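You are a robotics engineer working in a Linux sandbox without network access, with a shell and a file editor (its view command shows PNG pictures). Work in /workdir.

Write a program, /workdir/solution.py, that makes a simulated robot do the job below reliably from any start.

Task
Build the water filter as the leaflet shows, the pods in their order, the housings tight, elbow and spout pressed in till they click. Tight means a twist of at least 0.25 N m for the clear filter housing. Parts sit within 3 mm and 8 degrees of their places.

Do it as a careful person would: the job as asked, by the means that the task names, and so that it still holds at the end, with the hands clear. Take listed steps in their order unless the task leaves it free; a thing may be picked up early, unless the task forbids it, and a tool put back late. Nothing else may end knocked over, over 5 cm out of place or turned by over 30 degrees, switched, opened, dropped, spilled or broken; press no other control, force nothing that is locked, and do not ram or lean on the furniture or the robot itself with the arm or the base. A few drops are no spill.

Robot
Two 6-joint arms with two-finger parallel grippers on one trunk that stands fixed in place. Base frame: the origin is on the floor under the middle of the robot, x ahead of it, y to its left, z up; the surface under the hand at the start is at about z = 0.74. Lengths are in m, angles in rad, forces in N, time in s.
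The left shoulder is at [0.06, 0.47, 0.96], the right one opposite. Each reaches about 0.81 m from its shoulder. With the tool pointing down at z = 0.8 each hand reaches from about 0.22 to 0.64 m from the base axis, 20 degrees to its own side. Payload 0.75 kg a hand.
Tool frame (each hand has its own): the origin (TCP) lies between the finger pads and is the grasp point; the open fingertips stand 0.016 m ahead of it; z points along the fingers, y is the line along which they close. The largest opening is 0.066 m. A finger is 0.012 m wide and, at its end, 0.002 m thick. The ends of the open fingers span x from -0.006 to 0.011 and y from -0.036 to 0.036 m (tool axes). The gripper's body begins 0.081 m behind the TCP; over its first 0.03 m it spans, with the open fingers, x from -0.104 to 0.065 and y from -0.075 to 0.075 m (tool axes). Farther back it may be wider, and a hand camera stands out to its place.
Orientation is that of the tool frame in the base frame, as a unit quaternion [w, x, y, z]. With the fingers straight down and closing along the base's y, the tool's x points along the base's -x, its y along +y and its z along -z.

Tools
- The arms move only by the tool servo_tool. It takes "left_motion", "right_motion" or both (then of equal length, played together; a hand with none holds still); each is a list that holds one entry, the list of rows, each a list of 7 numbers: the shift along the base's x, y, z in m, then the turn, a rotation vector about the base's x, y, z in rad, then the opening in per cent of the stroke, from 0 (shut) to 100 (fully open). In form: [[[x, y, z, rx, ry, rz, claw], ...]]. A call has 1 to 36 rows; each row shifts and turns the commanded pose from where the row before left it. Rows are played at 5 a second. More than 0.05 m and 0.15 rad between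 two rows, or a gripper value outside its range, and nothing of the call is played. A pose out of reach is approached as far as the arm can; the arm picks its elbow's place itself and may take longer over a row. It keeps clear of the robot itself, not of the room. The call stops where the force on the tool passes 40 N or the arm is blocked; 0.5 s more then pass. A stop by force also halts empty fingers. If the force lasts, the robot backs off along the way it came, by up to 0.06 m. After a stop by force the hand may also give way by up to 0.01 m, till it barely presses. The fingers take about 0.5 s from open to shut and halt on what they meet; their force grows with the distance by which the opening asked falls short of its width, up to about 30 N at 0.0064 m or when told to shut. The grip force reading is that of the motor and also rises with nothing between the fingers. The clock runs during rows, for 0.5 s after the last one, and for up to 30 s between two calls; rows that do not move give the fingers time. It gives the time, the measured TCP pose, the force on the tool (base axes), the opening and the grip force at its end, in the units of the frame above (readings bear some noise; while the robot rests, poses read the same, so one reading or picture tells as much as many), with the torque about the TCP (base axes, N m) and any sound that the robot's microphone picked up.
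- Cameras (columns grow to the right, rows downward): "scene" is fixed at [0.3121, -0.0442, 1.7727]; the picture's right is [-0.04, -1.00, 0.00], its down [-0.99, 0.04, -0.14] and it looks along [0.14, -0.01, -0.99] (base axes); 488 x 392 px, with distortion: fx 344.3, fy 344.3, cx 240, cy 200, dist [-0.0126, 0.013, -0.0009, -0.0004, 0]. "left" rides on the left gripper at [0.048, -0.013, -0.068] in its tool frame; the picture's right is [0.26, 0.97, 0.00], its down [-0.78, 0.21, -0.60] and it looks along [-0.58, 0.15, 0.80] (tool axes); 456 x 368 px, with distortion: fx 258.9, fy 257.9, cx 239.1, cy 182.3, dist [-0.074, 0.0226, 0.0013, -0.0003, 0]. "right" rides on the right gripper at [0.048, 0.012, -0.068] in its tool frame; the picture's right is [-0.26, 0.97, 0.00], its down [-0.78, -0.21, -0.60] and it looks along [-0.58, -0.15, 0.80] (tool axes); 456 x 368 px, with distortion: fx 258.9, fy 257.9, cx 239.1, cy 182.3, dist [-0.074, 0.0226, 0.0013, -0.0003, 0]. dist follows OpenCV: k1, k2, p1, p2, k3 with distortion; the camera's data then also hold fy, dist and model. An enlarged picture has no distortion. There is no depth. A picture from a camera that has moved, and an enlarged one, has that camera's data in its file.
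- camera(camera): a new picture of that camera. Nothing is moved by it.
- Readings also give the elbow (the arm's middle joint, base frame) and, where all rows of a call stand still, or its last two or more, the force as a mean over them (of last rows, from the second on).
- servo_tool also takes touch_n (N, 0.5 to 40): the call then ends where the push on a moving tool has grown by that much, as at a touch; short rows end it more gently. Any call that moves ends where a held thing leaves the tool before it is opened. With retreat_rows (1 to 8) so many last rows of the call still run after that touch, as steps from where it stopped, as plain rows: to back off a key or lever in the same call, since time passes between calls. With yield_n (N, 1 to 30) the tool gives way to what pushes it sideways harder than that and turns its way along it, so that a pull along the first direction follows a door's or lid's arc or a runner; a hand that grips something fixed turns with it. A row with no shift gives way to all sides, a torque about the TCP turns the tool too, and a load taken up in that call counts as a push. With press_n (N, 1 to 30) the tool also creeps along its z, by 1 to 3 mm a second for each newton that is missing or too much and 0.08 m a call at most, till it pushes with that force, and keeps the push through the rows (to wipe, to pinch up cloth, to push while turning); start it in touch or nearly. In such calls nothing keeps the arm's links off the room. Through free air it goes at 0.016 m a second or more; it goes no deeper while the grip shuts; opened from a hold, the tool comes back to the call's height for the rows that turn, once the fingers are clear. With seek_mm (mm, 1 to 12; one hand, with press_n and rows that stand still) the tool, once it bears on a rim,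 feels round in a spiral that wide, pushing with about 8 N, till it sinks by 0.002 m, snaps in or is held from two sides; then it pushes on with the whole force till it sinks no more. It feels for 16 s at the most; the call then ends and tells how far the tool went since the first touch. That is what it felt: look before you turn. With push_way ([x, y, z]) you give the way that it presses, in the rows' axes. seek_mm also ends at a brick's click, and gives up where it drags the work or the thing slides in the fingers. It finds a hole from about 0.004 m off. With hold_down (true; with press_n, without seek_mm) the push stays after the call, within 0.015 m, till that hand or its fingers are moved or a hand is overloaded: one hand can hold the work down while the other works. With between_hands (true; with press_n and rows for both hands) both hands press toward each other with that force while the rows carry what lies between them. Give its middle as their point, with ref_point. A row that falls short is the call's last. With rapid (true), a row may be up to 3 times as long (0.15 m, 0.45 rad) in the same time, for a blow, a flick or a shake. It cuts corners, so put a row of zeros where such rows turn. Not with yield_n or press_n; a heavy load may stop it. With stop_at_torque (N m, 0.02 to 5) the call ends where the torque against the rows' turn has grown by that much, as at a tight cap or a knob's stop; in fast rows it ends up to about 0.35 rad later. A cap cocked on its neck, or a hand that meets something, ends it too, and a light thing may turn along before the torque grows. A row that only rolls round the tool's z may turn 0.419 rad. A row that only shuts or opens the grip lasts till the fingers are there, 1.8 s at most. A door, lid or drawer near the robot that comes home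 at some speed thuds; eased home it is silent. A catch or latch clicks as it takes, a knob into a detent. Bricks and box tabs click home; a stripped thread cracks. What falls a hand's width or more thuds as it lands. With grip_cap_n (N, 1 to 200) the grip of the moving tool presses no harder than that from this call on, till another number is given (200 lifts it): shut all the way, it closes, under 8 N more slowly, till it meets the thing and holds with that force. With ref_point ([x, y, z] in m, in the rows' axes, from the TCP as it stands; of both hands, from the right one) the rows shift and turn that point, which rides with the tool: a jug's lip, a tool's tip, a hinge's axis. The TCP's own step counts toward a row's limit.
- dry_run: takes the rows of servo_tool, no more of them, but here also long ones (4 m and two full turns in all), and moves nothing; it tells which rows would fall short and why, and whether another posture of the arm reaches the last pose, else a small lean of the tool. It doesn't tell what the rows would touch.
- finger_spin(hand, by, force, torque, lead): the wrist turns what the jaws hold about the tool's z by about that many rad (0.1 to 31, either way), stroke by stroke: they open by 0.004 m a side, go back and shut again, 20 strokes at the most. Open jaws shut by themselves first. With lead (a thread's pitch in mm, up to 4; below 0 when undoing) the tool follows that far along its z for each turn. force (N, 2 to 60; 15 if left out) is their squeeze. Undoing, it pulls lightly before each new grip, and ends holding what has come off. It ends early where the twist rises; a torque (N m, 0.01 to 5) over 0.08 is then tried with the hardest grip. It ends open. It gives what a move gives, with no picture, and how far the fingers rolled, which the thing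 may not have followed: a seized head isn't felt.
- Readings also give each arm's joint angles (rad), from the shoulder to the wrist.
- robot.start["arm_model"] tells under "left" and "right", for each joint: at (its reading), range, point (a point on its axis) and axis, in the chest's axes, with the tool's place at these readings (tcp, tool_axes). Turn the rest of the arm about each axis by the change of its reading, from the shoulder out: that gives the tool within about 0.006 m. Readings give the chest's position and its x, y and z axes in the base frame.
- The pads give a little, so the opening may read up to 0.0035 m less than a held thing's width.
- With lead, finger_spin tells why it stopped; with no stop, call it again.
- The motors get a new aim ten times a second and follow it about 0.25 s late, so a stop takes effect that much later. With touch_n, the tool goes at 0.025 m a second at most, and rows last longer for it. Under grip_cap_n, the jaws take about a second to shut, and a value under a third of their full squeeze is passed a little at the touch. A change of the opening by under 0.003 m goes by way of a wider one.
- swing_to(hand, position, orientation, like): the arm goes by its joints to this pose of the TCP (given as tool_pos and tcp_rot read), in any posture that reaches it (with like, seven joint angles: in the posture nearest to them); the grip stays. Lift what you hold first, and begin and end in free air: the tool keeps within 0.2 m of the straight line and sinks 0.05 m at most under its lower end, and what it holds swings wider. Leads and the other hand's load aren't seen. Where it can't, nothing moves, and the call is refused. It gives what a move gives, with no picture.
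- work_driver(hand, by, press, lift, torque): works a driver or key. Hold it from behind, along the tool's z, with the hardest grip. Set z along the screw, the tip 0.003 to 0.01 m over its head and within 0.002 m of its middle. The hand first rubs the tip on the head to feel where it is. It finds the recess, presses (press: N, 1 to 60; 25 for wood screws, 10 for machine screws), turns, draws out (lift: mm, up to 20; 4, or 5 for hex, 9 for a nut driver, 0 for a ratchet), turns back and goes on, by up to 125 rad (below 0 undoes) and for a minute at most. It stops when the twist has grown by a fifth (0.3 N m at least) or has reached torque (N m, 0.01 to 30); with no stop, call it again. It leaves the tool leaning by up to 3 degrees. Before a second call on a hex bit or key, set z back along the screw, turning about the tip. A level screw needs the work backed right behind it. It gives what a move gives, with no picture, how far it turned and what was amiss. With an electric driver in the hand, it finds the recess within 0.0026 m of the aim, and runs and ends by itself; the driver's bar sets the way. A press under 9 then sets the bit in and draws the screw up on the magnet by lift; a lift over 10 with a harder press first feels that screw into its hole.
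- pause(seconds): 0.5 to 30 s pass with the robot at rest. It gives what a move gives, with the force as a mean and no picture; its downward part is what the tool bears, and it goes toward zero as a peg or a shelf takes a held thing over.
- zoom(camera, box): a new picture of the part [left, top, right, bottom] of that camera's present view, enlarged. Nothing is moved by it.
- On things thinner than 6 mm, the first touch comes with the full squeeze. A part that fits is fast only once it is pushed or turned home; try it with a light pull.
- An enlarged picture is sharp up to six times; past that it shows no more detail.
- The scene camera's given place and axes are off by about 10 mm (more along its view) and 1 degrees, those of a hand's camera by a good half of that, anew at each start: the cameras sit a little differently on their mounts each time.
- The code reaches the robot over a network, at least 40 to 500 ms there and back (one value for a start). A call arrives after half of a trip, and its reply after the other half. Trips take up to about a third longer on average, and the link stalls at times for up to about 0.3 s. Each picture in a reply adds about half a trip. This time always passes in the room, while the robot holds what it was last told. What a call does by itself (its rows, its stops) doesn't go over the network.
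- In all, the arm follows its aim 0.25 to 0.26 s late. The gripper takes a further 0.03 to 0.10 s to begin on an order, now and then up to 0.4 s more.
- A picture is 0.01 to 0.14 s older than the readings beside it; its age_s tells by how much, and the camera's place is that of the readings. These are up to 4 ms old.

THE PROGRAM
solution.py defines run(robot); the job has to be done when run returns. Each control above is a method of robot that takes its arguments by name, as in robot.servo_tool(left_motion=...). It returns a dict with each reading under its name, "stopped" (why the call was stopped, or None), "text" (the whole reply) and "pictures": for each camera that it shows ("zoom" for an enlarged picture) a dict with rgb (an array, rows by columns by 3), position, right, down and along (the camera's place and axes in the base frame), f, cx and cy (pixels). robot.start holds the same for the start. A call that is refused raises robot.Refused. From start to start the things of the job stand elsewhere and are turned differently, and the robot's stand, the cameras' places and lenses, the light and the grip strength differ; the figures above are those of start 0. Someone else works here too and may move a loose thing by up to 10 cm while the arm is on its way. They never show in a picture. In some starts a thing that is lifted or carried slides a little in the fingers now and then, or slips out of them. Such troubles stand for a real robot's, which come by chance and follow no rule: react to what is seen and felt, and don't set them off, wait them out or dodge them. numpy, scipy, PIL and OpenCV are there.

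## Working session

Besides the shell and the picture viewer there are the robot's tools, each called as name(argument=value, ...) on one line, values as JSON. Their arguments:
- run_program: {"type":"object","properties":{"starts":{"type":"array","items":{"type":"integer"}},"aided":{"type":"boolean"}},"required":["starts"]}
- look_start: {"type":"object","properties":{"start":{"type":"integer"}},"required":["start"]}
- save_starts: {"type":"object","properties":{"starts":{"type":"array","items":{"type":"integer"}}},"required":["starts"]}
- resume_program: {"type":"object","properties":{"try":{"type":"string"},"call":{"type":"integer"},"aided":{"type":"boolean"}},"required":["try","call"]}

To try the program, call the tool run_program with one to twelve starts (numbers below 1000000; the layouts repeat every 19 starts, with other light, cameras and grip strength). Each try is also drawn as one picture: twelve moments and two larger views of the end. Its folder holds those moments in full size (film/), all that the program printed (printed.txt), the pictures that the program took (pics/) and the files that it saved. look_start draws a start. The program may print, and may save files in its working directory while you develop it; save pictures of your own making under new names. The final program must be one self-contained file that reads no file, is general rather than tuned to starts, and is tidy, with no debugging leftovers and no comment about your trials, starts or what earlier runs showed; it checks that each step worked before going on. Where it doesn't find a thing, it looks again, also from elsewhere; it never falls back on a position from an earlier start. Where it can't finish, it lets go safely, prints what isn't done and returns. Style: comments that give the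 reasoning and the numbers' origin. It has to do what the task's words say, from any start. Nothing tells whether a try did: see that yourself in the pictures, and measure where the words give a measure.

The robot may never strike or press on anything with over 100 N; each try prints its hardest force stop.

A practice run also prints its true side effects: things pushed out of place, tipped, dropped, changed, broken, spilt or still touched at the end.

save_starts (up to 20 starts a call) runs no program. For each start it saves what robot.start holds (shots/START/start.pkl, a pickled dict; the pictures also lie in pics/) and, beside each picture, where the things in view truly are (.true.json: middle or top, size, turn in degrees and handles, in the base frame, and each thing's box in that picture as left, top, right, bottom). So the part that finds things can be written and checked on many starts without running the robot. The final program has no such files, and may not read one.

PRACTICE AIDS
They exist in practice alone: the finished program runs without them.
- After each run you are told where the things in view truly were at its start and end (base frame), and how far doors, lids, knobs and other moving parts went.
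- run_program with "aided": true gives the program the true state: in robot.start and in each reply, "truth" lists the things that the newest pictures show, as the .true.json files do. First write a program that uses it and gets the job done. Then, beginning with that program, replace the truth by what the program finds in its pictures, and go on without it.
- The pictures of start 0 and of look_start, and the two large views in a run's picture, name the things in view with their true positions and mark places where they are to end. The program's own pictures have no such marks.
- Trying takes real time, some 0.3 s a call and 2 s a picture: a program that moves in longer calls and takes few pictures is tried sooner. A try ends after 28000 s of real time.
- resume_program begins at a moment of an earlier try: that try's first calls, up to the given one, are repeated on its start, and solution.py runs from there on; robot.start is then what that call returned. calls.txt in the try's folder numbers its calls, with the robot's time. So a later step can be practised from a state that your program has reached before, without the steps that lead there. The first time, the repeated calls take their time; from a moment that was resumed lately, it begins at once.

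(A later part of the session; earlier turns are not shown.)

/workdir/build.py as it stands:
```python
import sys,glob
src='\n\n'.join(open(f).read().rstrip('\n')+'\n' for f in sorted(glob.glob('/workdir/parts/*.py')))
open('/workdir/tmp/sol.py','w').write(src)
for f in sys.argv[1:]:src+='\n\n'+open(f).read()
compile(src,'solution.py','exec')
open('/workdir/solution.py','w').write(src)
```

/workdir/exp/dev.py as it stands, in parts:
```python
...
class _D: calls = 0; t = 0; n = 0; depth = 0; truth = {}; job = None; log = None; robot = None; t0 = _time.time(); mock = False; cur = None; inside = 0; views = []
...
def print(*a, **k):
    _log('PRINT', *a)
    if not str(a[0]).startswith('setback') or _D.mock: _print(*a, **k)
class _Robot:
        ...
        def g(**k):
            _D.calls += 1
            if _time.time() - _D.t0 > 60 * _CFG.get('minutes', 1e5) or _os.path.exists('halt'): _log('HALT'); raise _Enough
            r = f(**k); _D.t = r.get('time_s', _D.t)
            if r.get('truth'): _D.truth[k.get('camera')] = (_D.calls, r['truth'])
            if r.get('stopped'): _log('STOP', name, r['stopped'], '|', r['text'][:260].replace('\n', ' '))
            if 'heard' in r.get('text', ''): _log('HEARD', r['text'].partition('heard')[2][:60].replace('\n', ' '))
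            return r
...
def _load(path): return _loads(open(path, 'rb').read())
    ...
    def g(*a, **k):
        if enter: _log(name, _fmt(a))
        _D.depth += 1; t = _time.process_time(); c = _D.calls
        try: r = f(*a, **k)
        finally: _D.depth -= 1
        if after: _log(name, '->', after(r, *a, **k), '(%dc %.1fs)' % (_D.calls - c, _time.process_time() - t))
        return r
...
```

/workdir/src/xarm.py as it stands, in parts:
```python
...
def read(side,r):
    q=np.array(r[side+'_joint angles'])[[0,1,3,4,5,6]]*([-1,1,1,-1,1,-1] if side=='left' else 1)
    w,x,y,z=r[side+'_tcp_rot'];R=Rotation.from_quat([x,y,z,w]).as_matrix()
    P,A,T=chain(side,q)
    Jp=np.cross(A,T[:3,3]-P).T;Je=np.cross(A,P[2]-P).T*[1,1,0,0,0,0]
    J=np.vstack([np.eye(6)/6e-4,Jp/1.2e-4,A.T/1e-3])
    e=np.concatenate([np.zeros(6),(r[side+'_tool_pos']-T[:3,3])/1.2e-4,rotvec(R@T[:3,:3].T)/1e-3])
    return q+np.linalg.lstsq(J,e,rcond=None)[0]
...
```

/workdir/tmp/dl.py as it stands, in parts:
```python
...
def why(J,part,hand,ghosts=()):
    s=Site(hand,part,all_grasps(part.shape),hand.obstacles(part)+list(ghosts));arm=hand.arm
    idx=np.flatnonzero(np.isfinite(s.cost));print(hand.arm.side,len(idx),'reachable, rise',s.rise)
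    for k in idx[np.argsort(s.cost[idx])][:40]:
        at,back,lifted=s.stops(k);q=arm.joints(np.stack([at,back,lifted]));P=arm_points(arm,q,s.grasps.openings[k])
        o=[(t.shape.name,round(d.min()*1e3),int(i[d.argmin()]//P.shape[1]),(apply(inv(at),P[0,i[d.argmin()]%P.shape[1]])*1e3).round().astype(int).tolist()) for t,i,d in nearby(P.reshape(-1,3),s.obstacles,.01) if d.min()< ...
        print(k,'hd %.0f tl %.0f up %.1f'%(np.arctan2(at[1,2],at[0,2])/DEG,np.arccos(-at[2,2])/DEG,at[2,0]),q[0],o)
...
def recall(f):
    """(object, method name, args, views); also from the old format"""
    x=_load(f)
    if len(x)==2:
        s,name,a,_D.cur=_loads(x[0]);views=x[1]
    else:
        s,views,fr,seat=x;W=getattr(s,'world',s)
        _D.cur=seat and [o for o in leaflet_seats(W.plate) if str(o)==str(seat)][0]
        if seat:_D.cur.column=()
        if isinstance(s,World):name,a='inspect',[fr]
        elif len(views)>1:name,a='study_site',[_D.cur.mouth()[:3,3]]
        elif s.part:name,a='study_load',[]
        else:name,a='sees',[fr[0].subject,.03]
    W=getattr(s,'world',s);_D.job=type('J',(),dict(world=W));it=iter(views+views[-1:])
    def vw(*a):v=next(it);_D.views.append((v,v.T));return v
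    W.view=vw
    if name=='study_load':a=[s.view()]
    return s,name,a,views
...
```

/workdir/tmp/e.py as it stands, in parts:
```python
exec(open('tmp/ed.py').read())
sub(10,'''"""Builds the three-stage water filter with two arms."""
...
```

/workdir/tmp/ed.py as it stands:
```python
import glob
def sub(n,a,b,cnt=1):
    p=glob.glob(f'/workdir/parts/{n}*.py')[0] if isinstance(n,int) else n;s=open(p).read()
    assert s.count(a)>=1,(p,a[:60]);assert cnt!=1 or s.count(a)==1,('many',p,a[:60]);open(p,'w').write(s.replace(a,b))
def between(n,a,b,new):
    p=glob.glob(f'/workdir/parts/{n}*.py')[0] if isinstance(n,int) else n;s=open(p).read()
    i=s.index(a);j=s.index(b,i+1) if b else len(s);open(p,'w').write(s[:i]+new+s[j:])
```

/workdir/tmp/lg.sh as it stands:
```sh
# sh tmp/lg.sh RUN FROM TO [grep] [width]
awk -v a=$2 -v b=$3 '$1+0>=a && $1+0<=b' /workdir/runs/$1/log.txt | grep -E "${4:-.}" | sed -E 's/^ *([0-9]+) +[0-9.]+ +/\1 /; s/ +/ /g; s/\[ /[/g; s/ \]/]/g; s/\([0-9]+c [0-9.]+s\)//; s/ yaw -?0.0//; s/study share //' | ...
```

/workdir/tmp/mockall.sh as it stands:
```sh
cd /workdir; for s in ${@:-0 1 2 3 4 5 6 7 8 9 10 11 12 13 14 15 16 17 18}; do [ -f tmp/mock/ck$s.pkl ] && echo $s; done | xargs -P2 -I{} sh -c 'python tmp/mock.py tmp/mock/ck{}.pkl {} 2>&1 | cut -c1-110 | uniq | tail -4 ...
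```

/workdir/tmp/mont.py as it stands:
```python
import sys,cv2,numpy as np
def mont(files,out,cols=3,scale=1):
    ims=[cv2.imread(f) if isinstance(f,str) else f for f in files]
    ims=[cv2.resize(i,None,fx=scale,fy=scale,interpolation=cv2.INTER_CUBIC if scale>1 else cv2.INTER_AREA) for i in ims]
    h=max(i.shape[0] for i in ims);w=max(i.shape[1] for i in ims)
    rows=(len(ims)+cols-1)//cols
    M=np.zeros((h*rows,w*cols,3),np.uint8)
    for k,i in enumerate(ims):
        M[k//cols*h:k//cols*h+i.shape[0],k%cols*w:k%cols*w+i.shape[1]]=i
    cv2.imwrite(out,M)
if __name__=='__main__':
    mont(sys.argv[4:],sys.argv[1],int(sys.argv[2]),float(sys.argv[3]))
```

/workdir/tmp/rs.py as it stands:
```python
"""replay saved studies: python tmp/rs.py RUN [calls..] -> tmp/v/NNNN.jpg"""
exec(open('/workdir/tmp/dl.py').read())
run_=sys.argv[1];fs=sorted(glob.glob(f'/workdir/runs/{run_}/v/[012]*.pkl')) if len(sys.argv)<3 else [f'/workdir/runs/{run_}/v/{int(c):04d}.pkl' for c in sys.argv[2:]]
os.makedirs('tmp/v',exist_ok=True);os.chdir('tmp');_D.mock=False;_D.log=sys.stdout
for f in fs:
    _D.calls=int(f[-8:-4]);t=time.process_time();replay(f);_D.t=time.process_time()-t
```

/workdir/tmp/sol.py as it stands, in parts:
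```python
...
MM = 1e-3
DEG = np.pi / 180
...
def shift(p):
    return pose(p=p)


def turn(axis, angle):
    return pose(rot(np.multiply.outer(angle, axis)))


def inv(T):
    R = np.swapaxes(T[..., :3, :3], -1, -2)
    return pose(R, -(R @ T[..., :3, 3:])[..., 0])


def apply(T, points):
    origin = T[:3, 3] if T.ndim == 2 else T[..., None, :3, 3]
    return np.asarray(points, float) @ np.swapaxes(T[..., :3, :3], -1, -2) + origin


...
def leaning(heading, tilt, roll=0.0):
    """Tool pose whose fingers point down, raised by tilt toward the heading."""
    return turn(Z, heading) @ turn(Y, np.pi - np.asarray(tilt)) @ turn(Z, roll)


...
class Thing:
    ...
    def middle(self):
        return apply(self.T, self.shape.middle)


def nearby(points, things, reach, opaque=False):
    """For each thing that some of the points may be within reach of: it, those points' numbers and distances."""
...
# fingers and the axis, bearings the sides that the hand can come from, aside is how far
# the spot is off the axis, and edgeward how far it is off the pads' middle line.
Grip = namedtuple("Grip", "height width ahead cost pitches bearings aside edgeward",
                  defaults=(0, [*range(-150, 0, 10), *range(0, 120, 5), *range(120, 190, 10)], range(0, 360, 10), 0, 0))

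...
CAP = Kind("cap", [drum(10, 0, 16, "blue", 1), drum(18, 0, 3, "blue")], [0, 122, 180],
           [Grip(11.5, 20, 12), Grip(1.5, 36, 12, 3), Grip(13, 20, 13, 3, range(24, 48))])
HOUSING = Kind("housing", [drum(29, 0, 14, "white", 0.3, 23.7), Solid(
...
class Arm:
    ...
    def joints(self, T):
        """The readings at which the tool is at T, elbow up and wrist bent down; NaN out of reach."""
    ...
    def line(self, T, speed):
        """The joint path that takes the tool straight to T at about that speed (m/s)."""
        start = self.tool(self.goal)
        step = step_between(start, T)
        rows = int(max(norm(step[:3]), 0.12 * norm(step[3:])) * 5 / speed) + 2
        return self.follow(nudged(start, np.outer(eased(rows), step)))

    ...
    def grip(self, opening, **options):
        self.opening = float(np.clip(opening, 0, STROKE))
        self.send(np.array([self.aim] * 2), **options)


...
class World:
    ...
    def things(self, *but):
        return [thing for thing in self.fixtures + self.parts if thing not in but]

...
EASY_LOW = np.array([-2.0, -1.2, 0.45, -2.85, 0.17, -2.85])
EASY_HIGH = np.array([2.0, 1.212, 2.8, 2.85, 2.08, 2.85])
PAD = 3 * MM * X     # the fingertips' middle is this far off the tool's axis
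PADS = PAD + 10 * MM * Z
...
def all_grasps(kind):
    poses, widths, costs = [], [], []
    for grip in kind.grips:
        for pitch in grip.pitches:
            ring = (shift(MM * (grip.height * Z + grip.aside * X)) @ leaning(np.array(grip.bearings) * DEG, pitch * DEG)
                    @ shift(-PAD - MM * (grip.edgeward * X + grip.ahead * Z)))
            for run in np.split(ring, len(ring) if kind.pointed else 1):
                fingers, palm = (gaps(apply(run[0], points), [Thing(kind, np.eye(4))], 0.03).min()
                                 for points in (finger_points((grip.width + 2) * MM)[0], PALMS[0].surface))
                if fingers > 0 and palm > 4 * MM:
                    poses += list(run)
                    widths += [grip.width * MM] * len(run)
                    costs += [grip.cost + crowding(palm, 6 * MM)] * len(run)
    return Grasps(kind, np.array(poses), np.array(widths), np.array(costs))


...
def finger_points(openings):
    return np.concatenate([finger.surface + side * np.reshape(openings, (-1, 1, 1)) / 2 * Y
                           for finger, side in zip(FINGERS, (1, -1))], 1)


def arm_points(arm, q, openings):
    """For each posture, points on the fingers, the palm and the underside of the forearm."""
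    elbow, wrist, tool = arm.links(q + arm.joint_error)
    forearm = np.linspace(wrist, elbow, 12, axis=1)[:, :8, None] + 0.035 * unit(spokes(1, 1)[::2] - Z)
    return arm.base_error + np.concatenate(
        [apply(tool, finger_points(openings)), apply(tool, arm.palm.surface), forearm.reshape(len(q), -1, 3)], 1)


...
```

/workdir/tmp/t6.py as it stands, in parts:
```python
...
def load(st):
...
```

View /workdir/tmp/mock/s26.png

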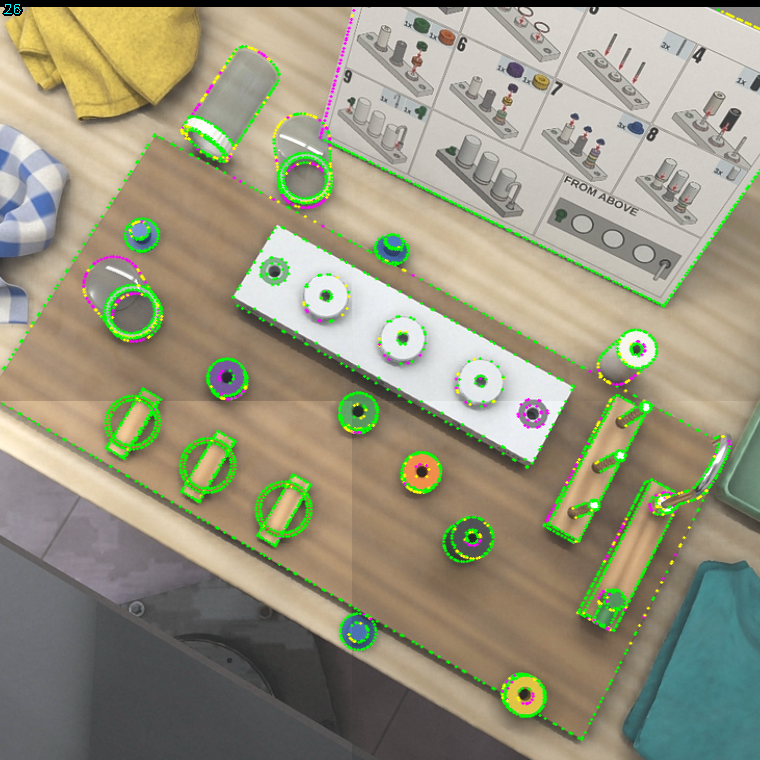

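```bash
cd /workdir && cat > tmp/a.py <<'E'
exec(open('/workdir/tmp/dl.py').read())
J=_load('tmp/mock/ck26.pkl');W=J.world
p=[p for p in W.parts if p.shape is CAP and p.middle[0]>.6][0]
print(p.T[:3,2],p.T[:3,3]*1e3,[ (h.arm.base_error*1e3,h.arm.joint_error*1e3) for h in J.hands])
for h in J.hands:why(J,p,h)
arm=J.hands[0].arm;g=all_grasps(CAP);at=p.T@g.poses;q=arm.joints(at);ok=np.flatnonzero(np.isfinite(q[:,0]))
np.set_printoptions(precision=2)
m=np.minimum(q-EASY_LOW,EASY_HIGH-q).min(1)
for k in ok[np.argsort(-m[ok])][:12]:print(k,'hd %.0f tl %.0f'%(np.arctan2(at[k,1,2],at[k,0,2])/DEG,np.arccos(-at[k,2,2])/DEG),q[k],g.costs[k].round(1),at[k,2,0].round(1))
E
python tmp/a.py; grep -h -A8 '"name": ".*cap' shots/7/pics/*scene*true.json | tr -d ' \n' | cut -c1-700; ls shots
```

```text
[0.3 0.  0.9] [652.3  49.4 744.7] [(array([14. , 16.2,  3.1]), array([  8. ,   3.9,   4.4, -13.7,   7.4,   6. ])), (array([23.3,  8.4,  0.7]), array([-13.5,   5. ,  -3.4,  76.1,  40.8, -47.6]))]
left 35 reachable, rise 0.025
789 hd -38 tl 50 up -0.7 [-0.6  1.2  0.9 -0.   0.2 -0.2] [('base plate', -12, 0, [57, -4, -70]), ('board', 4, 0, [11, -19, 8]), ('table', 5, 0, [8, 19, 16]), ('housing', 1, 0, [-20, 75, -73])]
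826 hd -25 tl 53 up -0.8 [-0.7  1.2  0.9  0.9  0.3 -1.2] [('base plate', -15, 0, [53, -4, -70]), ('board', 4, 0, [17, 20, -8])]
788 hd -49 tl 52 up -0.8 [-0.6  1.2  0.9 -0.8  0.3  0.7] [('base plate', -14, 0, [57, -4, -70]), ('board', 4, 0, [11, -19, 8]), ('table', 5, 0, [8, 19, 16]), ('housing', -13, 0, [-20, 75, -87])]
790 hd -26 tl 48 up -0.7 [-0.7  1.2  0.8  0.5  0.4 -0.8] [('base plate', -10, 0, [57, -4, -70]), ('board', 5, 0, [11, -19, 8])]
753 hd -39 tl 45 up -0.7 [-0.6  1.2  0.7 -0.1  0.4 -0.1] [('base plate', -4, 0, [59, -14, -89]), ('board', 5, 0, [11, -19, 8]), ('table', 5, 0, [8, 19, 16]), ('housing', -1, 0, [-20, 75, -73])]
862 hd -24 tl 58 up -0.8 [-0.7  1.2  0.9  1.4  0.2 -1.7] [('base plate', -15, 0, [54, -24, -82]), ('board', 2, 0, [17, 20, -12])]
824 hd -47 tl 57 up -0.8 [-0.6  1.2  1.  -1.3  0.2  1.2] [('base plate', -15, 0, [53, -4, -82]), ('board', 4, 0, [11, -19, 8]), ('table', 5, 0, [8, 19, 16]), ('housing', -10, 0, [-20, 75, -86])]
752 hd -51 tl 47 up -0.7 [-0.6  1.2  0.7 -0.5  0.4  0.4] [('base plate', -7, 0, [57, -4, -70]), ('board', 5, 0, [11, -19, 8]), ('table', 5, 0, [8, 19, 16]), ('housing', -16, 0, [-20, 75, -100])]
898 hd -23 tl 63 up -0.9 [-0.7  1.2  1.   1.9  0.3 -2.2] [('base plate', -15, 0, [42, -24, -80]), ('board', -6, 0, [65, -4, -83]), ('table', 6, 0, [65, -4, -83])]
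860 hd -46 tl 62 up -0.8 [-0.6  1.2  1.  -2.1  0.2  1.9] [('base plate', -15, 0, [42, -4, -80]), ('board', -3, 0, [65, -4, -83]), ('table', 5, 0, [9, 19, 16]), ('housing', -9, 0, [-20, 75, -73])]
823 hd -58 tl 60 up -0.8 [-0.5  1.2  0.9 -1.4  0.4  1.3] [('base plate', -14, 0, [55, -24, -82]), ('board', 2, 0, [65, -4, -83]), ('table', 4, 0, [8, 19, 16]), ('housing', -23, 0, [-20, 75, -100])]
52 hd -25 tl 53 up 0.8 [-0.7  1.2  0.9  0.9  0.3  1.9] [('base plate', -14, 0, [-66, 10, -92]), ('board', -6, 0, [-92, 10, -92]), ('table', -20, 0, [-118, -30, -92])]
859 hd -56 tl 65 up -0.9 [-0.5  1.2  0.9 -1.8  0.4  1.7] [('base plate', -14, 0, [42, -24, -80]), ('board', -5, 0, [57, -4, -70]), ('table', 4, 0, [8, 19, 16]), ('housing', 5, 0, [29, -44, -277]), ('housing', -24, 0, [-20, 75, -86])]
2013 hd -38 tl 50 up -0.7 [-0.6  1.2  0.9 -0.   0.2 -0.2] [('base plate', -15, 0, [53, -24, -70]), ('board', -4, 0, [11, -27, 8]), ('table', -6, 0, [8, 27, 16]), ('housing', 3, 0, [-20, 75, -73])]
2050 hd -25 tl 53 up -0.8 [-0.7  1.2  0.9  0.9  0.3 -1.3] [('base plate', -15, 0, [53, -24, -82]), ('board', -5, 0, [19, 29, -17]), ('table', -4, 0, [9, 27, 16])]
2012 hd -49 tl 52 up -0.8 [-0.6  1.2  0.9 -0.9  0.3  0.7] [('base plate', -15, 0, [53, -4, -82]), ('board', -3, 0, [11, -27, 8]), ('table', -7, 0, [8, 27, 16]), ('housing', -11, 0, [-20, 75, -86])]
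2014 hd -26 tl 48 up -0.7 [-0.7  1.2  0.8  0.5  0.4 -0.9] [('base plate', -15, 0, [65, -14, -83]), ('board', -2, 0, [19, 29, -17]), ('table', -4, 0, [8, 27, 16])]
1977 hd -39 tl 45 up -0.7 [-0.6  1.2  0.8 -0.1  0.4 -0.1] [('base plate', -13, 0, [57, -4, -70]), ('board', -4, 0, [11, -27, 8]), ('table', -6, 0, [8, 27, 16]), ('housing', 1, 0, [-20, 75, -73])]
50 hd -47 tl 57 up 0.8 [-0.6  1.2  1.  -1.4  0.2 -1.9] [('base plate', -14, 0, [-42, -17, -85]), ('board', -6, 0, [-92, -30, -124]), ('table', -24, 0, [-118, -18, -102]), ('housing', -9, 0, [20, -75, -73])]
86 hd -51 tl 47 up 0.7 [-0.6  1.2  0.8 -0.6  0.4 -2.7] [('base plate', -14, 2, [-118, 0, -92]), ('board', -6, 0, [-105, -20, -92]), ('table', -6, 0, [-118, -30, -92]), ('housing', -14, 1, [20, -75, -73])]
2086 hd -24 tl 58 up -0.8 [-0.7  1.2  0.9  1.5  0.3 -1.8] [('base plate', -15, 0, [21, -51, -42]), ('board', -6, 0, [65, -4, -83]), ('table', -4, 0, [9, 27, 16])]
895 hd -54 tl 69 up -0.9 [-0.5  1.2  1.  -2.1  0.4  2. ] [('base plate', -15, 2, [55, -14, -70]), ('board', -6, 0, [53, -24, -70]), ('table', -5, 0, [65, -4, -83]), ('housing', -8, 0, [17, -44, -278]), ('housing', -20, 0, [-20, 75, -86])]
2048 hd -47 tl 57 up -0.8 [-0.6  1.2  1.  -1.4  0.2  1.3] [('base plate', -15, 0, [42, -17, -76]), ('board', -4, 0, [11, -27, 8]), ('table', -7, 0, [9, 27, 16]), ('housing', -8, 0, [-20, 75, -73])]
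16 hd -23 tl 63 up 0.9 [-0.7  1.2  1.   1.9  0.3  0.9] [('base plate', -15, 2, [-66, -10, -92]), ('board', -6, 2, [-87, -30, -92]), ('table', -24, 0, [-118, 30, -124]), ('purple pod', 0, 1, [-118, -6, -121])]
49 hd -58 tl 60 up 0.8 [-0.5  1.2  0.9 -1.5  0.4 -1.7] [('base plate', -14, 2, [-87, 30, -92]), ('board', -6, 0, [-92, 30, -108]), ('table', -23, 0, [-118, -30, -124]), ('housing', -23, 0, [20, -75, -86])]
14 hd -44 tl 67 up 0.9 [-0.6  1.2  1.1 -2.6  0.3 -0.7] [('base plate', -15, 0, [-40, 18, -102]), ('board', -6, 0, [-42, -35, -85]), ('table', -23, 0, [-118, 30, -140]), ('housing', -2, 0, [-6, -8, -284]), ('housing', -4, 0, [20, -75, -73])]
2084 hd -46 tl 62 up -0.8 [-0.6  1.2  1.  -2.2  0.2  2. ] [('base plate', -15, 0, [26, -36, -56]), ('board', -6, 0, [25, 45, -50]), ('table', -7, 0, [8, 27, 16]), ('housing', -6, 0, [-20, 75, -73])]
2122 hd -23 tl 63 up -0.9 [-0.7  1.2  1.   1.9  0.3 -2.3] [('base plate', -15, 0, [15, -30, -46]), ('board', -6, 0, [26, 30, -41]), ('table', -4, 0, [9, 27, 16])]
1276 hd -25 tl 53 up 0.8 [-0.7  1.2  0.9  1.   0.3  1.8] [('base plate', -14, 0, [-42, -17, -85]), ('board', -6, 0, [-118, 15, -140]), ('table', -23, 0, [-118, 15, -92])]
2120 hd -44 tl 67 up -0.9 [-0.6  1.2  1.1 -2.6  0.3  2.4] [('base plate', -15, 0, [23, -42, -62]), ('board', -6, 0, [54, -14, -94]), ('table', -10, 0, [65, -4, -83]), ('housing', -6, 0, [5, 9, -284]), ('housing', -3, 0, [-20, 75, -73])]
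1274 hd -47 tl 57 up 0.8 [-0.6  1.2  1.  -1.5  0.2 -1.7] [('base plate', -15, 0, [-42, 18, -85]), ('board', -6, 2, [-118, 30, -108]), ('table', -24, 0, [-118, -30, -124]), ('housing', -7, 0, [20, -75, -73])]
1310 hd -51 tl 47 up 0.7 [-0.6  1.2  0.8 -0.6  0.4 -2.7] [('base plate', -14, 0, [-66, -10, -92]), ('board', -6, 0, [-105, 20, -92]), ('table', -15, 0, [-118, -30, -92]), ('housing', -11, 0, [20, -75, -86])]
2158 hd -22 tl 67 up -0.9 [-0.7  1.2  1.   2.2  0.4 -2.5] [('base plate', -15, 0, [16, 35, -85]), ('board', -6, 0, [26, 36, -56]), ('table', -14, 0, [65, -4, -83])]
1240 hd -23 tl 63 up 0.9 [-0.7  1.2  1.   2.   0.3  0.8] [('base plate', -15, 0, [-10, 30, -49]), ('board', -6, 0, [-12, 28, -9]), ('table', -24, 2, [-118, -30, -108]), ('purple pod', -5, 1, [-118, -15, -140])]
1238 hd -44 tl 67 up 0.9 [-0.6  1.2  1.1 -2.6  0.3 -0.7] [('base plate', -15, 0, [-33, 35, -99]), ('board', -6, 0, [-20, -58, -73]), ('table', -24, 2, [-118, -18, -130]), ('housing', -10, 0, [-4, -9, -284]), ('housing', -1, 0, [20, -75, -73])]
right 0 reachable, rise 0.025
789 hd -38 tl 50 [-0.65  1.16  0.86 -0.05  0.24 -0.18] 0.0 -0.7
862 hd -24 tl 58 [-0.72  1.16  0.94  1.41  0.25 -1.73] 0.0 -0.8
896 hd -44 tl 67 [-0.6   1.16  1.06 -2.54  0.28  2.38] 0.0 -0.9
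52 hd -25 tl 53 [-0.72  1.16  0.9   0.94  0.27  1.89] 0.0 0.8
826 hd -25 tl 53 [-0.71  1.17  0.88  0.87  0.28 -1.19] 0.0 -0.8
2013 hd -38 tl 50 [-0.65  1.17  0.88 -0.04  0.21 -0.19] 3.0 -0.7
14 hd -44 tl 67 [-0.61  1.17  1.07 -2.57  0.3  -0.73] 0.0 0.9
788 hd -49 tl 52 [-0.59  1.17  0.86 -0.8   0.29  0.66] 0.0 -0.8
898 hd -23 tl 63 [-0.73  1.17  0.99  1.88  0.3  -2.2 ] 0.0 -0.9
2084 hd -46 tl 62 [-0.6   1.17  1.02 -2.16  0.21  2.01] 3.0 -0.8
16 hd -23 tl 63 [-0.74  1.18  1.    1.93  0.3   0.9 ] 0.0 0.9
2086 hd -24 tl 58 [-0.73  1.18  0.95  1.49  0.25 -1.81] 3.0 -0.8
{"time_s":0.0,"things":[{"name":"redsealingring","centre":[0.34,0.17,0.762],"size":[0.056,0.056,0.004],"yaw":-90.0,"tilt":0,"foot_top_z":[0.76,0.764],"box":[167,169,188,188]},{"name":"steelcoretube","centre":[0.48,-0.265,0.809],"size":[0.01,0.01,0.103],"yaw":-90.0,"tilt":0,"foot_top_z":[0.758,0.861],"box":[326,255,335,265]},{"name":"blueendcap","centre":[0.643,0.032,0.754],"size":[0.036,0.036,0.016],"yaw":119.0,"tilt":22,"foot_top_z":[0.737,0.77],"box":[286,142,300,153]},{"name":"redsealingring","centre":[0.34,0.08,0.762],"size":[0.056,0.056,0.004],"yaw":-90.0,"tilt":0,"foot_top_z":[0.76,0.764],"box":[189,193,209,212]},{"name":"steelcoretube","centre":[0.533,-0.265,0.809],"size":[0.01,0.01,0
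0
1
10
11
12
13
14
15
16
17
18
2
3
4
5
6
7
8
9
```

```bash
cd /workdir && python - <<'E'
exec(open('tmp/ed.py').read())
sub(25,"Grip(13, 20, 13, 3, range(24, 48))","Grip(13, 20, 13, 3, range(24, 64))")
E
python build.py; python tmp/a.py | head -24 | cut -c1-150 | grep -vE "plate', -(1[0-9]|[5-9])"; sh tmp/mockall.sh 7; grep -E "relay" tmp/mock/7.txt | cut -c1-220
```

```text
[0.3 0.  0.9] [652.3  49.4 744.7] [(array([14. , 16.2,  3.1]), array([  8. ,   3.9,   4.4, -13.7,   7.4,   6. ])), (array([23.3,  8.4,  0.7]), array([
left 48 reachable, rise 0.025
753 hd -39 tl 45 up -0.7 [-0.6  1.2  0.7 -0.1  0.4 -0.1] [('base plate', -4, 0, [59, -14, -89]), ('board', 5, 0, [11, -19, 8]), ('table', 5, 0, [8, 19
3993 hd -39 tl 46 up -0.7 [-0.6  1.2  0.8 -0.1  0.4 -0.1] [('base plate', -4, 0, [65, -24, -83]), ('housing', -1, 0, [-20, 75, -73])]
[7] setback: no cap is within reach
[7] not done: cap at station 3, housing at station 2, housing at station 1, housing at station 3, elbow, spout
[7] 7 14 seats 0 relays 176 calls 437 s sim, 39 s cpu 149 MB
```

```bash
cd /workdir && python - <<'E'
exec(open('tmp/ed.py').read())
sub(25,"Grip(13, 20, 13, 3, range(24, 64))])","Grip(13, 20, 13, 3, range(24, 64)),\n            *(Grip(13.5, 20, 13, 6, range(24, 68, 2), roll=roll) for roll in (-26, -15, 15, 26))])")
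sub(25,'''# the spot is off the axis, and edgeward how far it is off the pads' middle line.
Grip = namedtuple("Grip", "height width ahead cost pitches bearings aside edgeward",
                  defaults=(0, [*range(-150, 0, 10), *range(0, 120, 5), *range(120, 190, 10)], range(0, 360, 10), 0, 0))''','''# the spot is off the axis, edgeward how far it is off the pads' middle line, and roll how
# far the pads are askew, which lifts the hand's camera over something in the way.
Grip = namedtuple("Grip", "height width ahead cost pitches bearings aside edgeward roll",
                  defaults=(0, [*range(-150, 0, 10), *range(0, 120, 5), *range(120, 190, 10)], range(0, 360, 10), 0, 0, 0))''')
sub(60,"@ shift(-PAD - MM * (grip.edgeward","@ turn(Z, grip.roll * DEG) @ shift(-PAD - MM * (grip.edgeward")
sub(60,"finger_points((grip.width + 2) * MM)[0]","finger_points((grip.width + 2 + abs(grip.roll) / 6) * MM)[0]")
E
python build.py; sed -i 's/\[:40\]:/[:400]:/' tmp/dl.py; python tmp/a.py | cut -c1-220 | grep -vE "plate', -" | grep "up"; sh tmp/mockall.sh 7; grep -E "relay" tmp/mock/7.txt | cut -c1-220
```

```text
[7] setback: no cap is within reach
[7] not done: cap at station 3, housing at station 2, housing at station 1, housing at station 3, elbow, spout
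[7] 7 14 seats 0 relays 176 calls 437 s sim, 48 s cpu 168 MB
```

```bash
cd /workdir && cat > tmp/b.py <<'E'
exec(open('/workdir/tmp/dl.py').read())
J=_load('tmp/mock/ck26.pkl');W=J.world
p=[p for p in W.parts if p.shape is CAP and p.middle[0]>.6][0]
print(len(all_grasps(CAP).poses))
arm=J.hands[0].arm;np.set_printoptions(precision=3)
for tl in (46,44,42,40):
  for roll in (-30,-20,0,20,30):
    T=shift(apply(p.T,.0135*Z))@leaning(-37*DEG,tl*DEG,roll*DEG)@shift(-PAD-.013*Z);q=arm.joints(T)
    P=arm_points(arm,q[None],.038)[0]
    print(tl,roll,q,[(t.shape.name,round(d.min()*1e3,1),(apply(inv(T),P[i[d.argmin()]])*1e3).round()) for t,i,d in nearby(P,W.things(),.006) if d.min()<.005])
import pickle
print([j['range'] for j in pickle.load(open('shots/7/start.pkl','rb'))['arm_model']['left']['joints']])
E
python tmp/b.py | sed 's/array//g;s/np.float64//g'
```

```text
6804
46 -30 [-0.648  1.174  0.784  0.001  0.365 -0.514] [('base plate', (-5.6), ([ 57., -24., -70.])), ('board', (5.0), ([16., 20., -8.])), ('cap', (-0.1), ([ 8., 19., 16.]))]
46 -20 [-0.648  1.175  0.782  0.003  0.366 -0.341] [('base plate', (-6.5), ([ 55.,  -4., -82.])), ('cap', (2.7), ([ 8., 19., 16.])), ('housing', (1.4), ([-20.,  75., -73.]))]
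46 0 [-0.65   1.175  0.781  0.007  0.367  0.003] [('base plate', (-5.4), ([ 57., -24., -70.])), ('board', (3.0), ([ 11., -19.,   8.])), ('cap', (0.2), ([  9., -19.,  16.])), ('housing', (4.2), ([ -7.,  75., -82.]))]
46 20 [-0.652  1.175  0.782  0.01   0.366  0.348] [('base plate', (-12.3), ([ 20., -41., -35.])), ('board', (-1.6), ([ 10., -24.,   8.])), ('cap', (-0.4), ([  3., -19.,  16.])), ('housing', (3.0), ([ 20.,  75., -73.]))]
46 30 [-0.653  1.174  0.784  0.012  0.365  0.52 ] [('base plate', (-12.7), ([ 21., -43., -42.])), ('board', (-3.8), ([  9., -25.,   8.])), ('cap', (-0.4), ([  3., -19.,  16.]))]
44 -30 [-0.648  1.193  0.727  0.004  0.438 -0.516] [('base plate', (-5.1), ([ 53.,  -4., -70.])), ('cap', (0.1), ([ 8., 19., 16.]))]
44 -20 [-0.648  1.194  0.725  0.005  0.44  -0.343] [('base plate', (-6.0), ([ 65., -14., -83.])), ('cap', (2.8), ([ 8., 19., 16.])), ('housing', (1.0), ([-20.,  75., -73.]))]
44 0 [-0.65   1.194  0.723  0.008  0.44   0.002] [('base plate', (-6.4), ([ 55., -24., -82.])), ('board', (3.3), ([ 11., -19.,   8.])), ('cap', (0.2), ([  8., -19.,  16.])), ('housing', (4.1), ([ -7.,  75., -82.]))]
44 20 [-0.652  1.194  0.725  0.011  0.439  0.347] [('base plate', (-10.4), ([ 20., -41., -35.])), ('board', (-1.1), ([ 10., -24.,   8.])), ('cap', (-0.6), ([ 11., -19.,   8.])), ('housing', (3.0), ([ 20.,  75., -87.]))]
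44 30 [-0.653  1.193  0.727  0.012  0.438  0.52 ] [('base plate', (-11.8), ([ 20., -41., -35.])), ('board', (-3.4), ([ 10., -24.,   8.])), ('cap', (-0.5), ([ 10., -19.,   7.]))]
42 -30 [-0.648  1.217  0.659  0.005  0.517 -0.518] [('base plate', (-4.2), ([ 53.,  -4., -70.])), ('cap', (0.3), ([ 8., 19., 16.])), ('housing', (4.9), ([-20.,  75., -73.]))]
42 -20 [-0.648  1.218  0.657  0.007  0.518 -0.345] [('base plate', (-6.9), ([ 53.,  -4., -70.])), ('cap', (2.9), ([ 9., 19., 16.])), ('housing', (0.8), ([-20.,  75., -73.]))]
42 0 [-0.65   1.219  0.655  0.009  0.519  0.001] [('base plate', (-4.0), ([ 53., -24., -70.])), ('board', (3.7), ([ 11., -19.,   8.])), ('cap', (0.2), ([  8., -19.,  16.])), ('housing', (4.1), ([  7.,  75., -73.]))]
42 20 [-0.652  1.218  0.657  0.011  0.518  0.347] [('base plate', (-8.5), ([ 20., -42., -35.])), ('board', (-0.6), ([ 10., -24.,   8.])), ('cap', (-0.3), ([  3., -19.,  16.])), ('housing', (2.8), ([ 20.,  75., -86.]))]
42 30 [-0.653  1.217  0.659  0.012  0.516  0.52 ] [('base plate', (-11.5), ([ 20., -41., -35.])), ('board', (-2.8), ([ 10., -24.,   8.])), ('cap', (-0.6), ([ 10., -19.,   7.]))]
40 -30 [-0.648  1.249  0.576  0.007  0.602 -0.519] [('base plate', (-3.4), ([ 57.,  -4., -70.])), ('cap', (0.5), ([ 9., 19., 16.])), ('housing', (4.2), ([-20.,  75., -73.]))]
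40 -20 [-0.648  1.25   0.574  0.008  0.604 -0.346] [('base plate', (-6.4), ([ 57.,  -4., -70.])), ('cap', (3.1), ([ 9., 19., 16.])), ('housing', (0.7), ([-20.,  75., -73.]))]
40 0 [-0.65   1.251  0.571  0.01   0.605 -0.   ] [('base plate', (-6.8), ([ 53., -24., -70.])), ('board', (4.0), ([ 11., -19.,   8.])), ('cap', (0.2), ([  8., -19.,  16.])), ('housing', (4.1), ([  7.,  75., -73.]))]
40 20 [-0.652  1.25   0.574  0.012  0.604  0.346] [('base plate', (-6.6), ([ 20., -42., -35.])), ('board', (-0.1), ([ 10., -24.,   8.])), ('cap', (-0.3), ([  3., -19.,  16.])), ('housing', (2.9), ([ 20.,  75., -86.]))]
40 30 [-0.653  1.249  0.577  0.013  0.602  0.519] [('base plate', (-10.1), ([ 20., -41., -35.])), ('board', (-2.3), ([ 10., -24.,   8.])), ('cap', (-0.6), ([  3., -19.,  16.]))]Traceback (most recent call last):
  File "/workdir/tmp/b.py", line 12, in <module>
    print([j['range'] for j in pickle.load(open('shots/7/start.pkl','rb'))['arm_model']['left']['joints']])
                               ~~~~~~~~~~~~~~~~~~~~~~~~~~~~~~~~~~~~~~~~~~~~~~~~~~~~~~~~~~~~~~~~^^^^^^^^^^
KeyError: 'joints'
```

```bash
cd /workdir && python - <<'E'
exec(open('tmp/ed.py').read())
sub(25,",\n            *(Grip(13.5, 20, 13, 6, range(24, 68, 2), roll=roll) for roll in (-26, -15, 15, 26))])","])")
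sub(25,'''# the spot is off the axis, edgeward how far it is off the pads' middle line, and roll how
# far the pads are askew, which lifts the hand's camera over something in the way.
Grip = namedtuple("Grip", "height width ahead cost pitches bearings aside edgeward roll",
                  defaults=(0, [*range(-150, 0, 10), *range(0, 120, 5), *range(120, 190, 10)], range(0, 360, 10), 0, 0, 0))''','''# the spot is off the axis, and edgeward how far it is off the pads' middle line.
Grip = namedtuple("Grip", "height width ahead cost pitches bearings aside edgeward",
                  defaults=(0, [*range(-150, 0, 10), *range(0, 120, 5), *range(120, 190, 10)], range(0, 360, 10), 0, 0))''')
sub(60,"@ turn(Z, grip.roll * DEG) @ shift(-PAD","@ shift(-PAD")
sub(60," + abs(grip.roll) / 6","")
E
python build.py
cd runs; for r in 20 23 28; do ls 027_start$r/v | grep -E '^[0-9]+.pkl' | tr -d '.pkl' | awk -v r=$r '(r==20&&$1>=590&&$1<=650)||(r==23&&$1>=275&&$1<=335)||(r==28&&$1>=640&&$1<=665)' | tr '\n' ' ' > ../tmp/l$r.txt; (cd ..; python tmp/rs.py 027_start$r $(cat tmp/l$r.txt) 2>&1 | cut -c1-190); done
```

```text
 591    0.0 sees True share [0.66] | cap d[-0.   0.7  0.2] r0.9 tilt 41.7 
 595    0.1 study_load FAILED share [0] | cap d[0. 0. 0.] r0.0 tilt 41.2 
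Traceback (most recent call last):
  File "/workdir/tmp/rs.py", line 6, in <module>
    _D.calls=int(f[-8:-4]);t=time.process_time();replay(f);_D.t=time.process_time()-t
                                                 ~~~~~~^^^
  File "<string>", line 42, in replay
  File "exp/dev.py", line 112, in g
  File "tmp/sol.py", line 1514, in study_load
AttributeError: 'Hand' object has no attribute 'spot'
 277    0.0 study_load FAILED share [0] | white cartridge d[0. 0. 0.] r0.0 tilt 1.2 
Traceback (most recent call last):
  File "/workdir/tmp/rs.py", line 6, in <module>
    _D.calls=int(f[-8:-4]);t=time.process_time();replay(f);_D.t=time.process_time()-t
                                                 ~~~~~~^^^
  File "<string>", line 42, in replay
  File "exp/dev.py", line 112, in g
  File "tmp/sol.py", line 1514, in study_load
AttributeError: 'Hand' object has no attribute 'spot'
 644    0.0 sees True share [0.59] | housing d[ 0.1 -4.9  1.8] r0.7 tilt 0.7 
 646    0.1 sees True share [0.59] | housing d[ 0.1 -4.7  1.7] r0.4 tilt 0.4 
 650    0.1 study_load FAILED share [0] | housing d[0. 0. 0.] r0.0 tilt 0.2 
Traceback (most recent call last):
  File "/workdir/tmp/rs.py", line 6, in <module>
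    _D.calls=int(f[-8:-4]);t=time.process_time();replay(f);_D.t=time.process_time()-t
                                                 ~~~~~~^^^
  File "<string>", line 42, in replay
  File "exp/dev.py", line 112, in g
  File "tmp/sol.py", line 1514, in study_load
AttributeError: 'Hand' object has no attribute 'spot'
```

```bash
cd /workdir && python - <<'E'
exec(open('tmp/ed.py').read())
sub('tmp/dl.py',"        if seat:_D.cur.column=()\n","""        if seat:_D.cur.column=()
        if isinstance(s,Hand):
            pv=getattr(_D,'prev',None)
            if s.part and pv and pv.part and pv.part.shape is s.part.shape:s.hold=pv.hold
            if s.part:s.spot=apply(inv(s.hold),PADS)*Z
            _D.prev=s
""")
E
for r in 20 23 28; do python tmp/rs.py 027_start$r $(cat tmp/l$r.txt) 2>&1 | cut -c1-150| sed 's/  */ /g;s/share//;s/study_//' | head -22; done
```

```text
 591 0.0 sees True  [0.66] | cap d[-0. 0.7 0.2] r0.9 tilt 41.7 
 595 0.1 load True  [0.63] | cap d[-0.5 0.7 1. ] r1.7 tilt 42.5 
 598 0.1 site  [0.56 0.56] | cap d[-0.4 0.3 -0.4] r0.4 tilt 1.3 | plate [-3.1 1.8 -0.4 0.3] cam [-3.5 2.4 -0.1] | vs mouth [-5.9 -3
 603 0.9 site  [0.53 0.57] | cap d[ 1.3 -0.8 0.1] r0.5 tilt 0.1 | plate [-0.1 0.4 0. 0.4] cam [-0.3 0. -0.1] | vs mouth [-6.1 3
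 608 0.9 site  [0.52 0.58] | cap d[-0.2 -0. -0. ] r0.1 tilt 1.0 | plate [-0.7 -1.1 0. 0.2] cam [-0.1 -2.2 -0.5] | vs mouth [-3.4 2
 611 0.9 site  [0.49 0.59] | cap d[-0. 0. 0.] r0.3 tilt 0.6 | plate [-0.4 -1.8 0.4 -0.6] cam [ 0.3 -3.3 -0.5] | vs mouth [-7.2 4.4 
 614 0.9 site  [0.55 0.6 ] | cap d[-0. 0.1 -0.1] r0.2 tilt 0.4 | plate [-0.2 -0.2 -0.5 0. ] cam [-0.6 -0.4 -0.3] | vs mouth [-5.4 0
 619 0.9 site  [0.55 0.59] | cap d[0. 0. 0.] r0.0 tilt 0.4 | plate [ 0.5 -2.4 -0.5 -0.2] cam [ 0.6 -3.1 -0.8] | vs mouth [-2.4 0.7 -0.
 622 0.9 site  [0.51 0.59] | cap d[ 0.3 -0.2 0. ] r0.1 tilt 0.3 | plate [ 0.2 -0.9 0.1 -0.1] cam [ 0.5 -2. -0.5] | vs mouth [-3.7 1
 625 0.9 site  [0.54 0.57] | cap d[-0.2 0.2 -0. ] r0.1 tilt 0.9 | plate [ 0.2 -0.4 -0.3 -0. ] cam [-0.1 -0.9 -0.4] | vs mouth [-5.3 -0
 630 0.9 site  [0.57 0.58] | cap d[-0.3 0.1 -0. ] r0.3 tilt 0.6 | plate [-0.6 -2. -0.4 -0.1] cam [-0.4 -2.7 -0.8] | vs mouth [-0.3 0
 633 0.9 site  [0.52 0.59] | cap d[ 0.8 -0.4 0. ] r0.4 tilt 0.4 | plate [0.9 0.3 0.2 0. ] cam [ 0.9 -0.8 -0.2] | vs mouth [-3.6 -0.3 
 637 0.8 site  [0.57 0.59] | cap d[-1. 0.6 -0.1] r0.3 tilt 0.9 | plate [-0.3 -0.6 -0.4 0.1] cam [-0.7 -0.4 -0.3] | vs mouth [-2. -0
 642 0.8 site  [0.59 0.58] | cap d[0. 0. 0.1] r0.3 tilt 0.6 | plate [ 0.2 -2.5 -0.6 0.2] cam [ 0.2 -3. -0.8] | vs mouth [ 0.7 -0.5 
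 646 0.7 load True  [0.57] | cap d[-0.2 0.7 -0. ] r0.3 tilt 0.2 
 649 0.1 load True  [0.55] | cap d[-0.1 0.2 -0. ] r0.1 tilt 0.4 
 277 0.0 load True  [0.61] | white cartridge d[ 0.1 -0.4 -0.7] r0.8 tilt 0.5 
 281 0.1 site  [0.63 0.72] | white cartridge d[1.1 0.3 0. ] r0.6 tilt 0.4 | plate [-1.8 -1.4 -0.2 -0.3] cam [ 2.9 -0.2 0.5] | vs mouth
 286 0.5 site  [0.64 0.76] | white cartridge d[ 0. -0.1 -0.1] r0.4 tilt 0.4 | plate [-0.3 -0.1 -0.5 0. ] cam [ 2.2 0.5 -0.2] | vs mo
 291 0.4 site  [0.64 0.73] | white cartridge d[-0. -0. 1.6] r0.0 tilt 0.6 | plate [ 0.1 -0.5 1.7 0. ] cam [1.5 0.5 1.6] | vs mouth
 294 0.4 site  [0.66 0.75] | white cartridge d[-0. -0. -2.] r0.2 tilt 0.5 | plate [-0.2 0.3 -1.4 -0. ] cam [ 2. -0.6 -0.8] | vs mouth
 299 0.5 site  [0.64 0.76] | white cartridge d[0. 0. 0.4] r0.2 tilt 1.8 | plate [-0.1 0.4 -1.4 0. ] cam [ 2. -0.8 -0.5] | vs mouth
 303 0.5 site  [0.62 0.69] | white cartridge d[0.8 0.2 0.2] r0.6 tilt 0.5 | plate [0.4 4.9 1.8 8.7] cam [1.9 4.6 1.7] | vs mouth [-28.5
 306 0.5 site  [0.67 0.74] | white cartridge d[-1. -0.2 -0.8] r1.1 tilt 0.4 | plate [ 0. 0.2 -0.8 0. ] cam [ 1.8 -1.2 -0.7] | vs mo
 311 0.4 site  [0.67 0.76] | white cartridge d[ 0. -0. 0.6] r0.3 tilt 1.4 | plate [ 0.1 0.3 -0.9 0. ] cam [ 1.9 -1.3 -0.7] | vs mo
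 315 0.4 site  [0.56 0.68] | white cartridge d[1.3 0.3 0.3] r0.8 tilt 0.7 | plate [1. 5.1 1.4 9.2] cam [2.2 4.8 1. ] | vs mouth [-24.1
 318 0.5 site  [0.62 0.76] | white cartridge d[-1.3 -0.3 -0.3] r0.9 tilt 0.3 | plate [-0.1 -0.1 -0.1 -0. ] cam [ 1.2 -0.8 -0.2] | vs mo
 323 0.5 site  [0.67 0.75] | white cartridge d[-0.1 -0. 0. ] r0.2 tilt 1.5 | plate [ 0.5 0.4 -0.5 0. ] cam [ 1.7 -0.8 -0.5] | vs mo
 327 0.4 site  [0.6 0.69] | white cartridge d[0.7 0.3 0.1] r0.5 tilt 0.4 | plate [-0.3 4.9 2.2 11.5] cam [1.4 4. 1.6] | vs mouth [-
 331 0.5 site  [0.59 0.75] | white cartridge d[-0.6 -0.2 1.4] r0.7 tilt 0.9 | plate [-0.2 -0.4 0.8 0.1] cam [ 1.2 -0.4 1.3] | vs mo
 335 0.5 site  [0.63 0.73] | white cartridge d[-0.2 -0.1 2.3] r0.1 tilt 0.3 | plate [ 0.2 -0.7 2. 0. ] cam [ 0.9 -0.6 3.3] | vs mo
 644 0.0 sees True  [0.59] | housing d[ 0.1 -4.9 1.8] r0.7 tilt 0.7 
 646 0.1 sees True  [0.59] | housing d[ 0.1 -4.7 1.7] r0.4 tilt 0.4 
 650 0.1 load False  [0.28] | housing d[0. 0. 0.] r0.0 tilt 0.2 
 653 0.2 load True  [0.37] | housing d[-4.2 1.8 -1.8] r4.5 tilt 4.5 
 656 0.1 load True  [0.37] | housing d[ 0. 0.2 -1.5] r0.2 tilt 4.0 
 659 0.2 load True  [0.48] | housing d[ 1.6 -0.4 -16.4] r2.2 tilt 2.0 
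 662 0.2 load True  [0.69] | housing d[-0.2 0.2 -4.8] r0.1 tilt 1.9 
 665 0.1 load True  [0.68] | housing d[ 1.1 -0.3 -2.3] r1.0 tilt 1.2 
```

```bash
cd /workdir && python -c "
import cv2,numpy as np
cv2.imwrite('tmp/a.png',cv2.resize(np.hstack([cv2.imread('tmp/v/%04d.jpg'%c) for c in (646,650,653,662)]),None,fx=.75,fy=.75,interpolation=cv2.INTER_AREA))"; sh tmp/lg.sh 027_start28 646 660 . 150
```

```text
646 [0.61] | housing d[-0.4 -5.5 2.3] r0.3 tilt 0.3 
647 advance -> off [0.6 -0.3 -1.3] 0.2deg F [1.2 -0.6 1.7] 
648 grip -> w 55.5 
650 [0.32] | housing d[-1.1 -2.5 -1.2] r3.2 tilt 3.4 
650 [0.28] | housing d[0.8 -0.9 0.] r1.0 tilt 1.2 
650 PRINT setback: the housing is not as it was taken
652 travel -> off [1.1 -0.8 4.2] 0.1deg q [-1.2 0.8 1.1 0.6 0.6 -0.9] 
652 set_down L 
653 [0.38] | housing d[-3. 1.2 -4.1] r3.3 tilt 3.3 
653 [0.24] | housing d[26. -27.1 48.5] r38.2 tilt 38.2 
653 PRINT setback: the housing is not as it was taken
655 travel -> off [0.4 -1.8 4.1] 0.4deg q [-1.2 0.8 1.1 0.6 0.6 -0.9] 
655 set_down L 
656 [0.4] | housing d[-4. 2.1 -3.7] r4.0 tilt 3.7 
656 [0.27] | housing d[8.7 -2.3 12.4] r8.3 tilt 8.7 
656 PRINT setback: the housing is not as it was taken
656 PRINT not done: housing at station 2, housing at station 1, housing at station 3, elbow, spout
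658 travel -> off [0.8 -0.6 4.] 0.4deg q [-1.2 0.8 1.1 0.6 0.6 -0.9] 
658 set_down L 
659 [0.38] | housing d[-3.5 1.8 -3.6] r3.6 tilt 3.3 
659 [0.27] | housing d[26.5 -26.7 48.8] r38.2 tilt 38.6 
659 PRINT setback: the housing is not as it was taken
```

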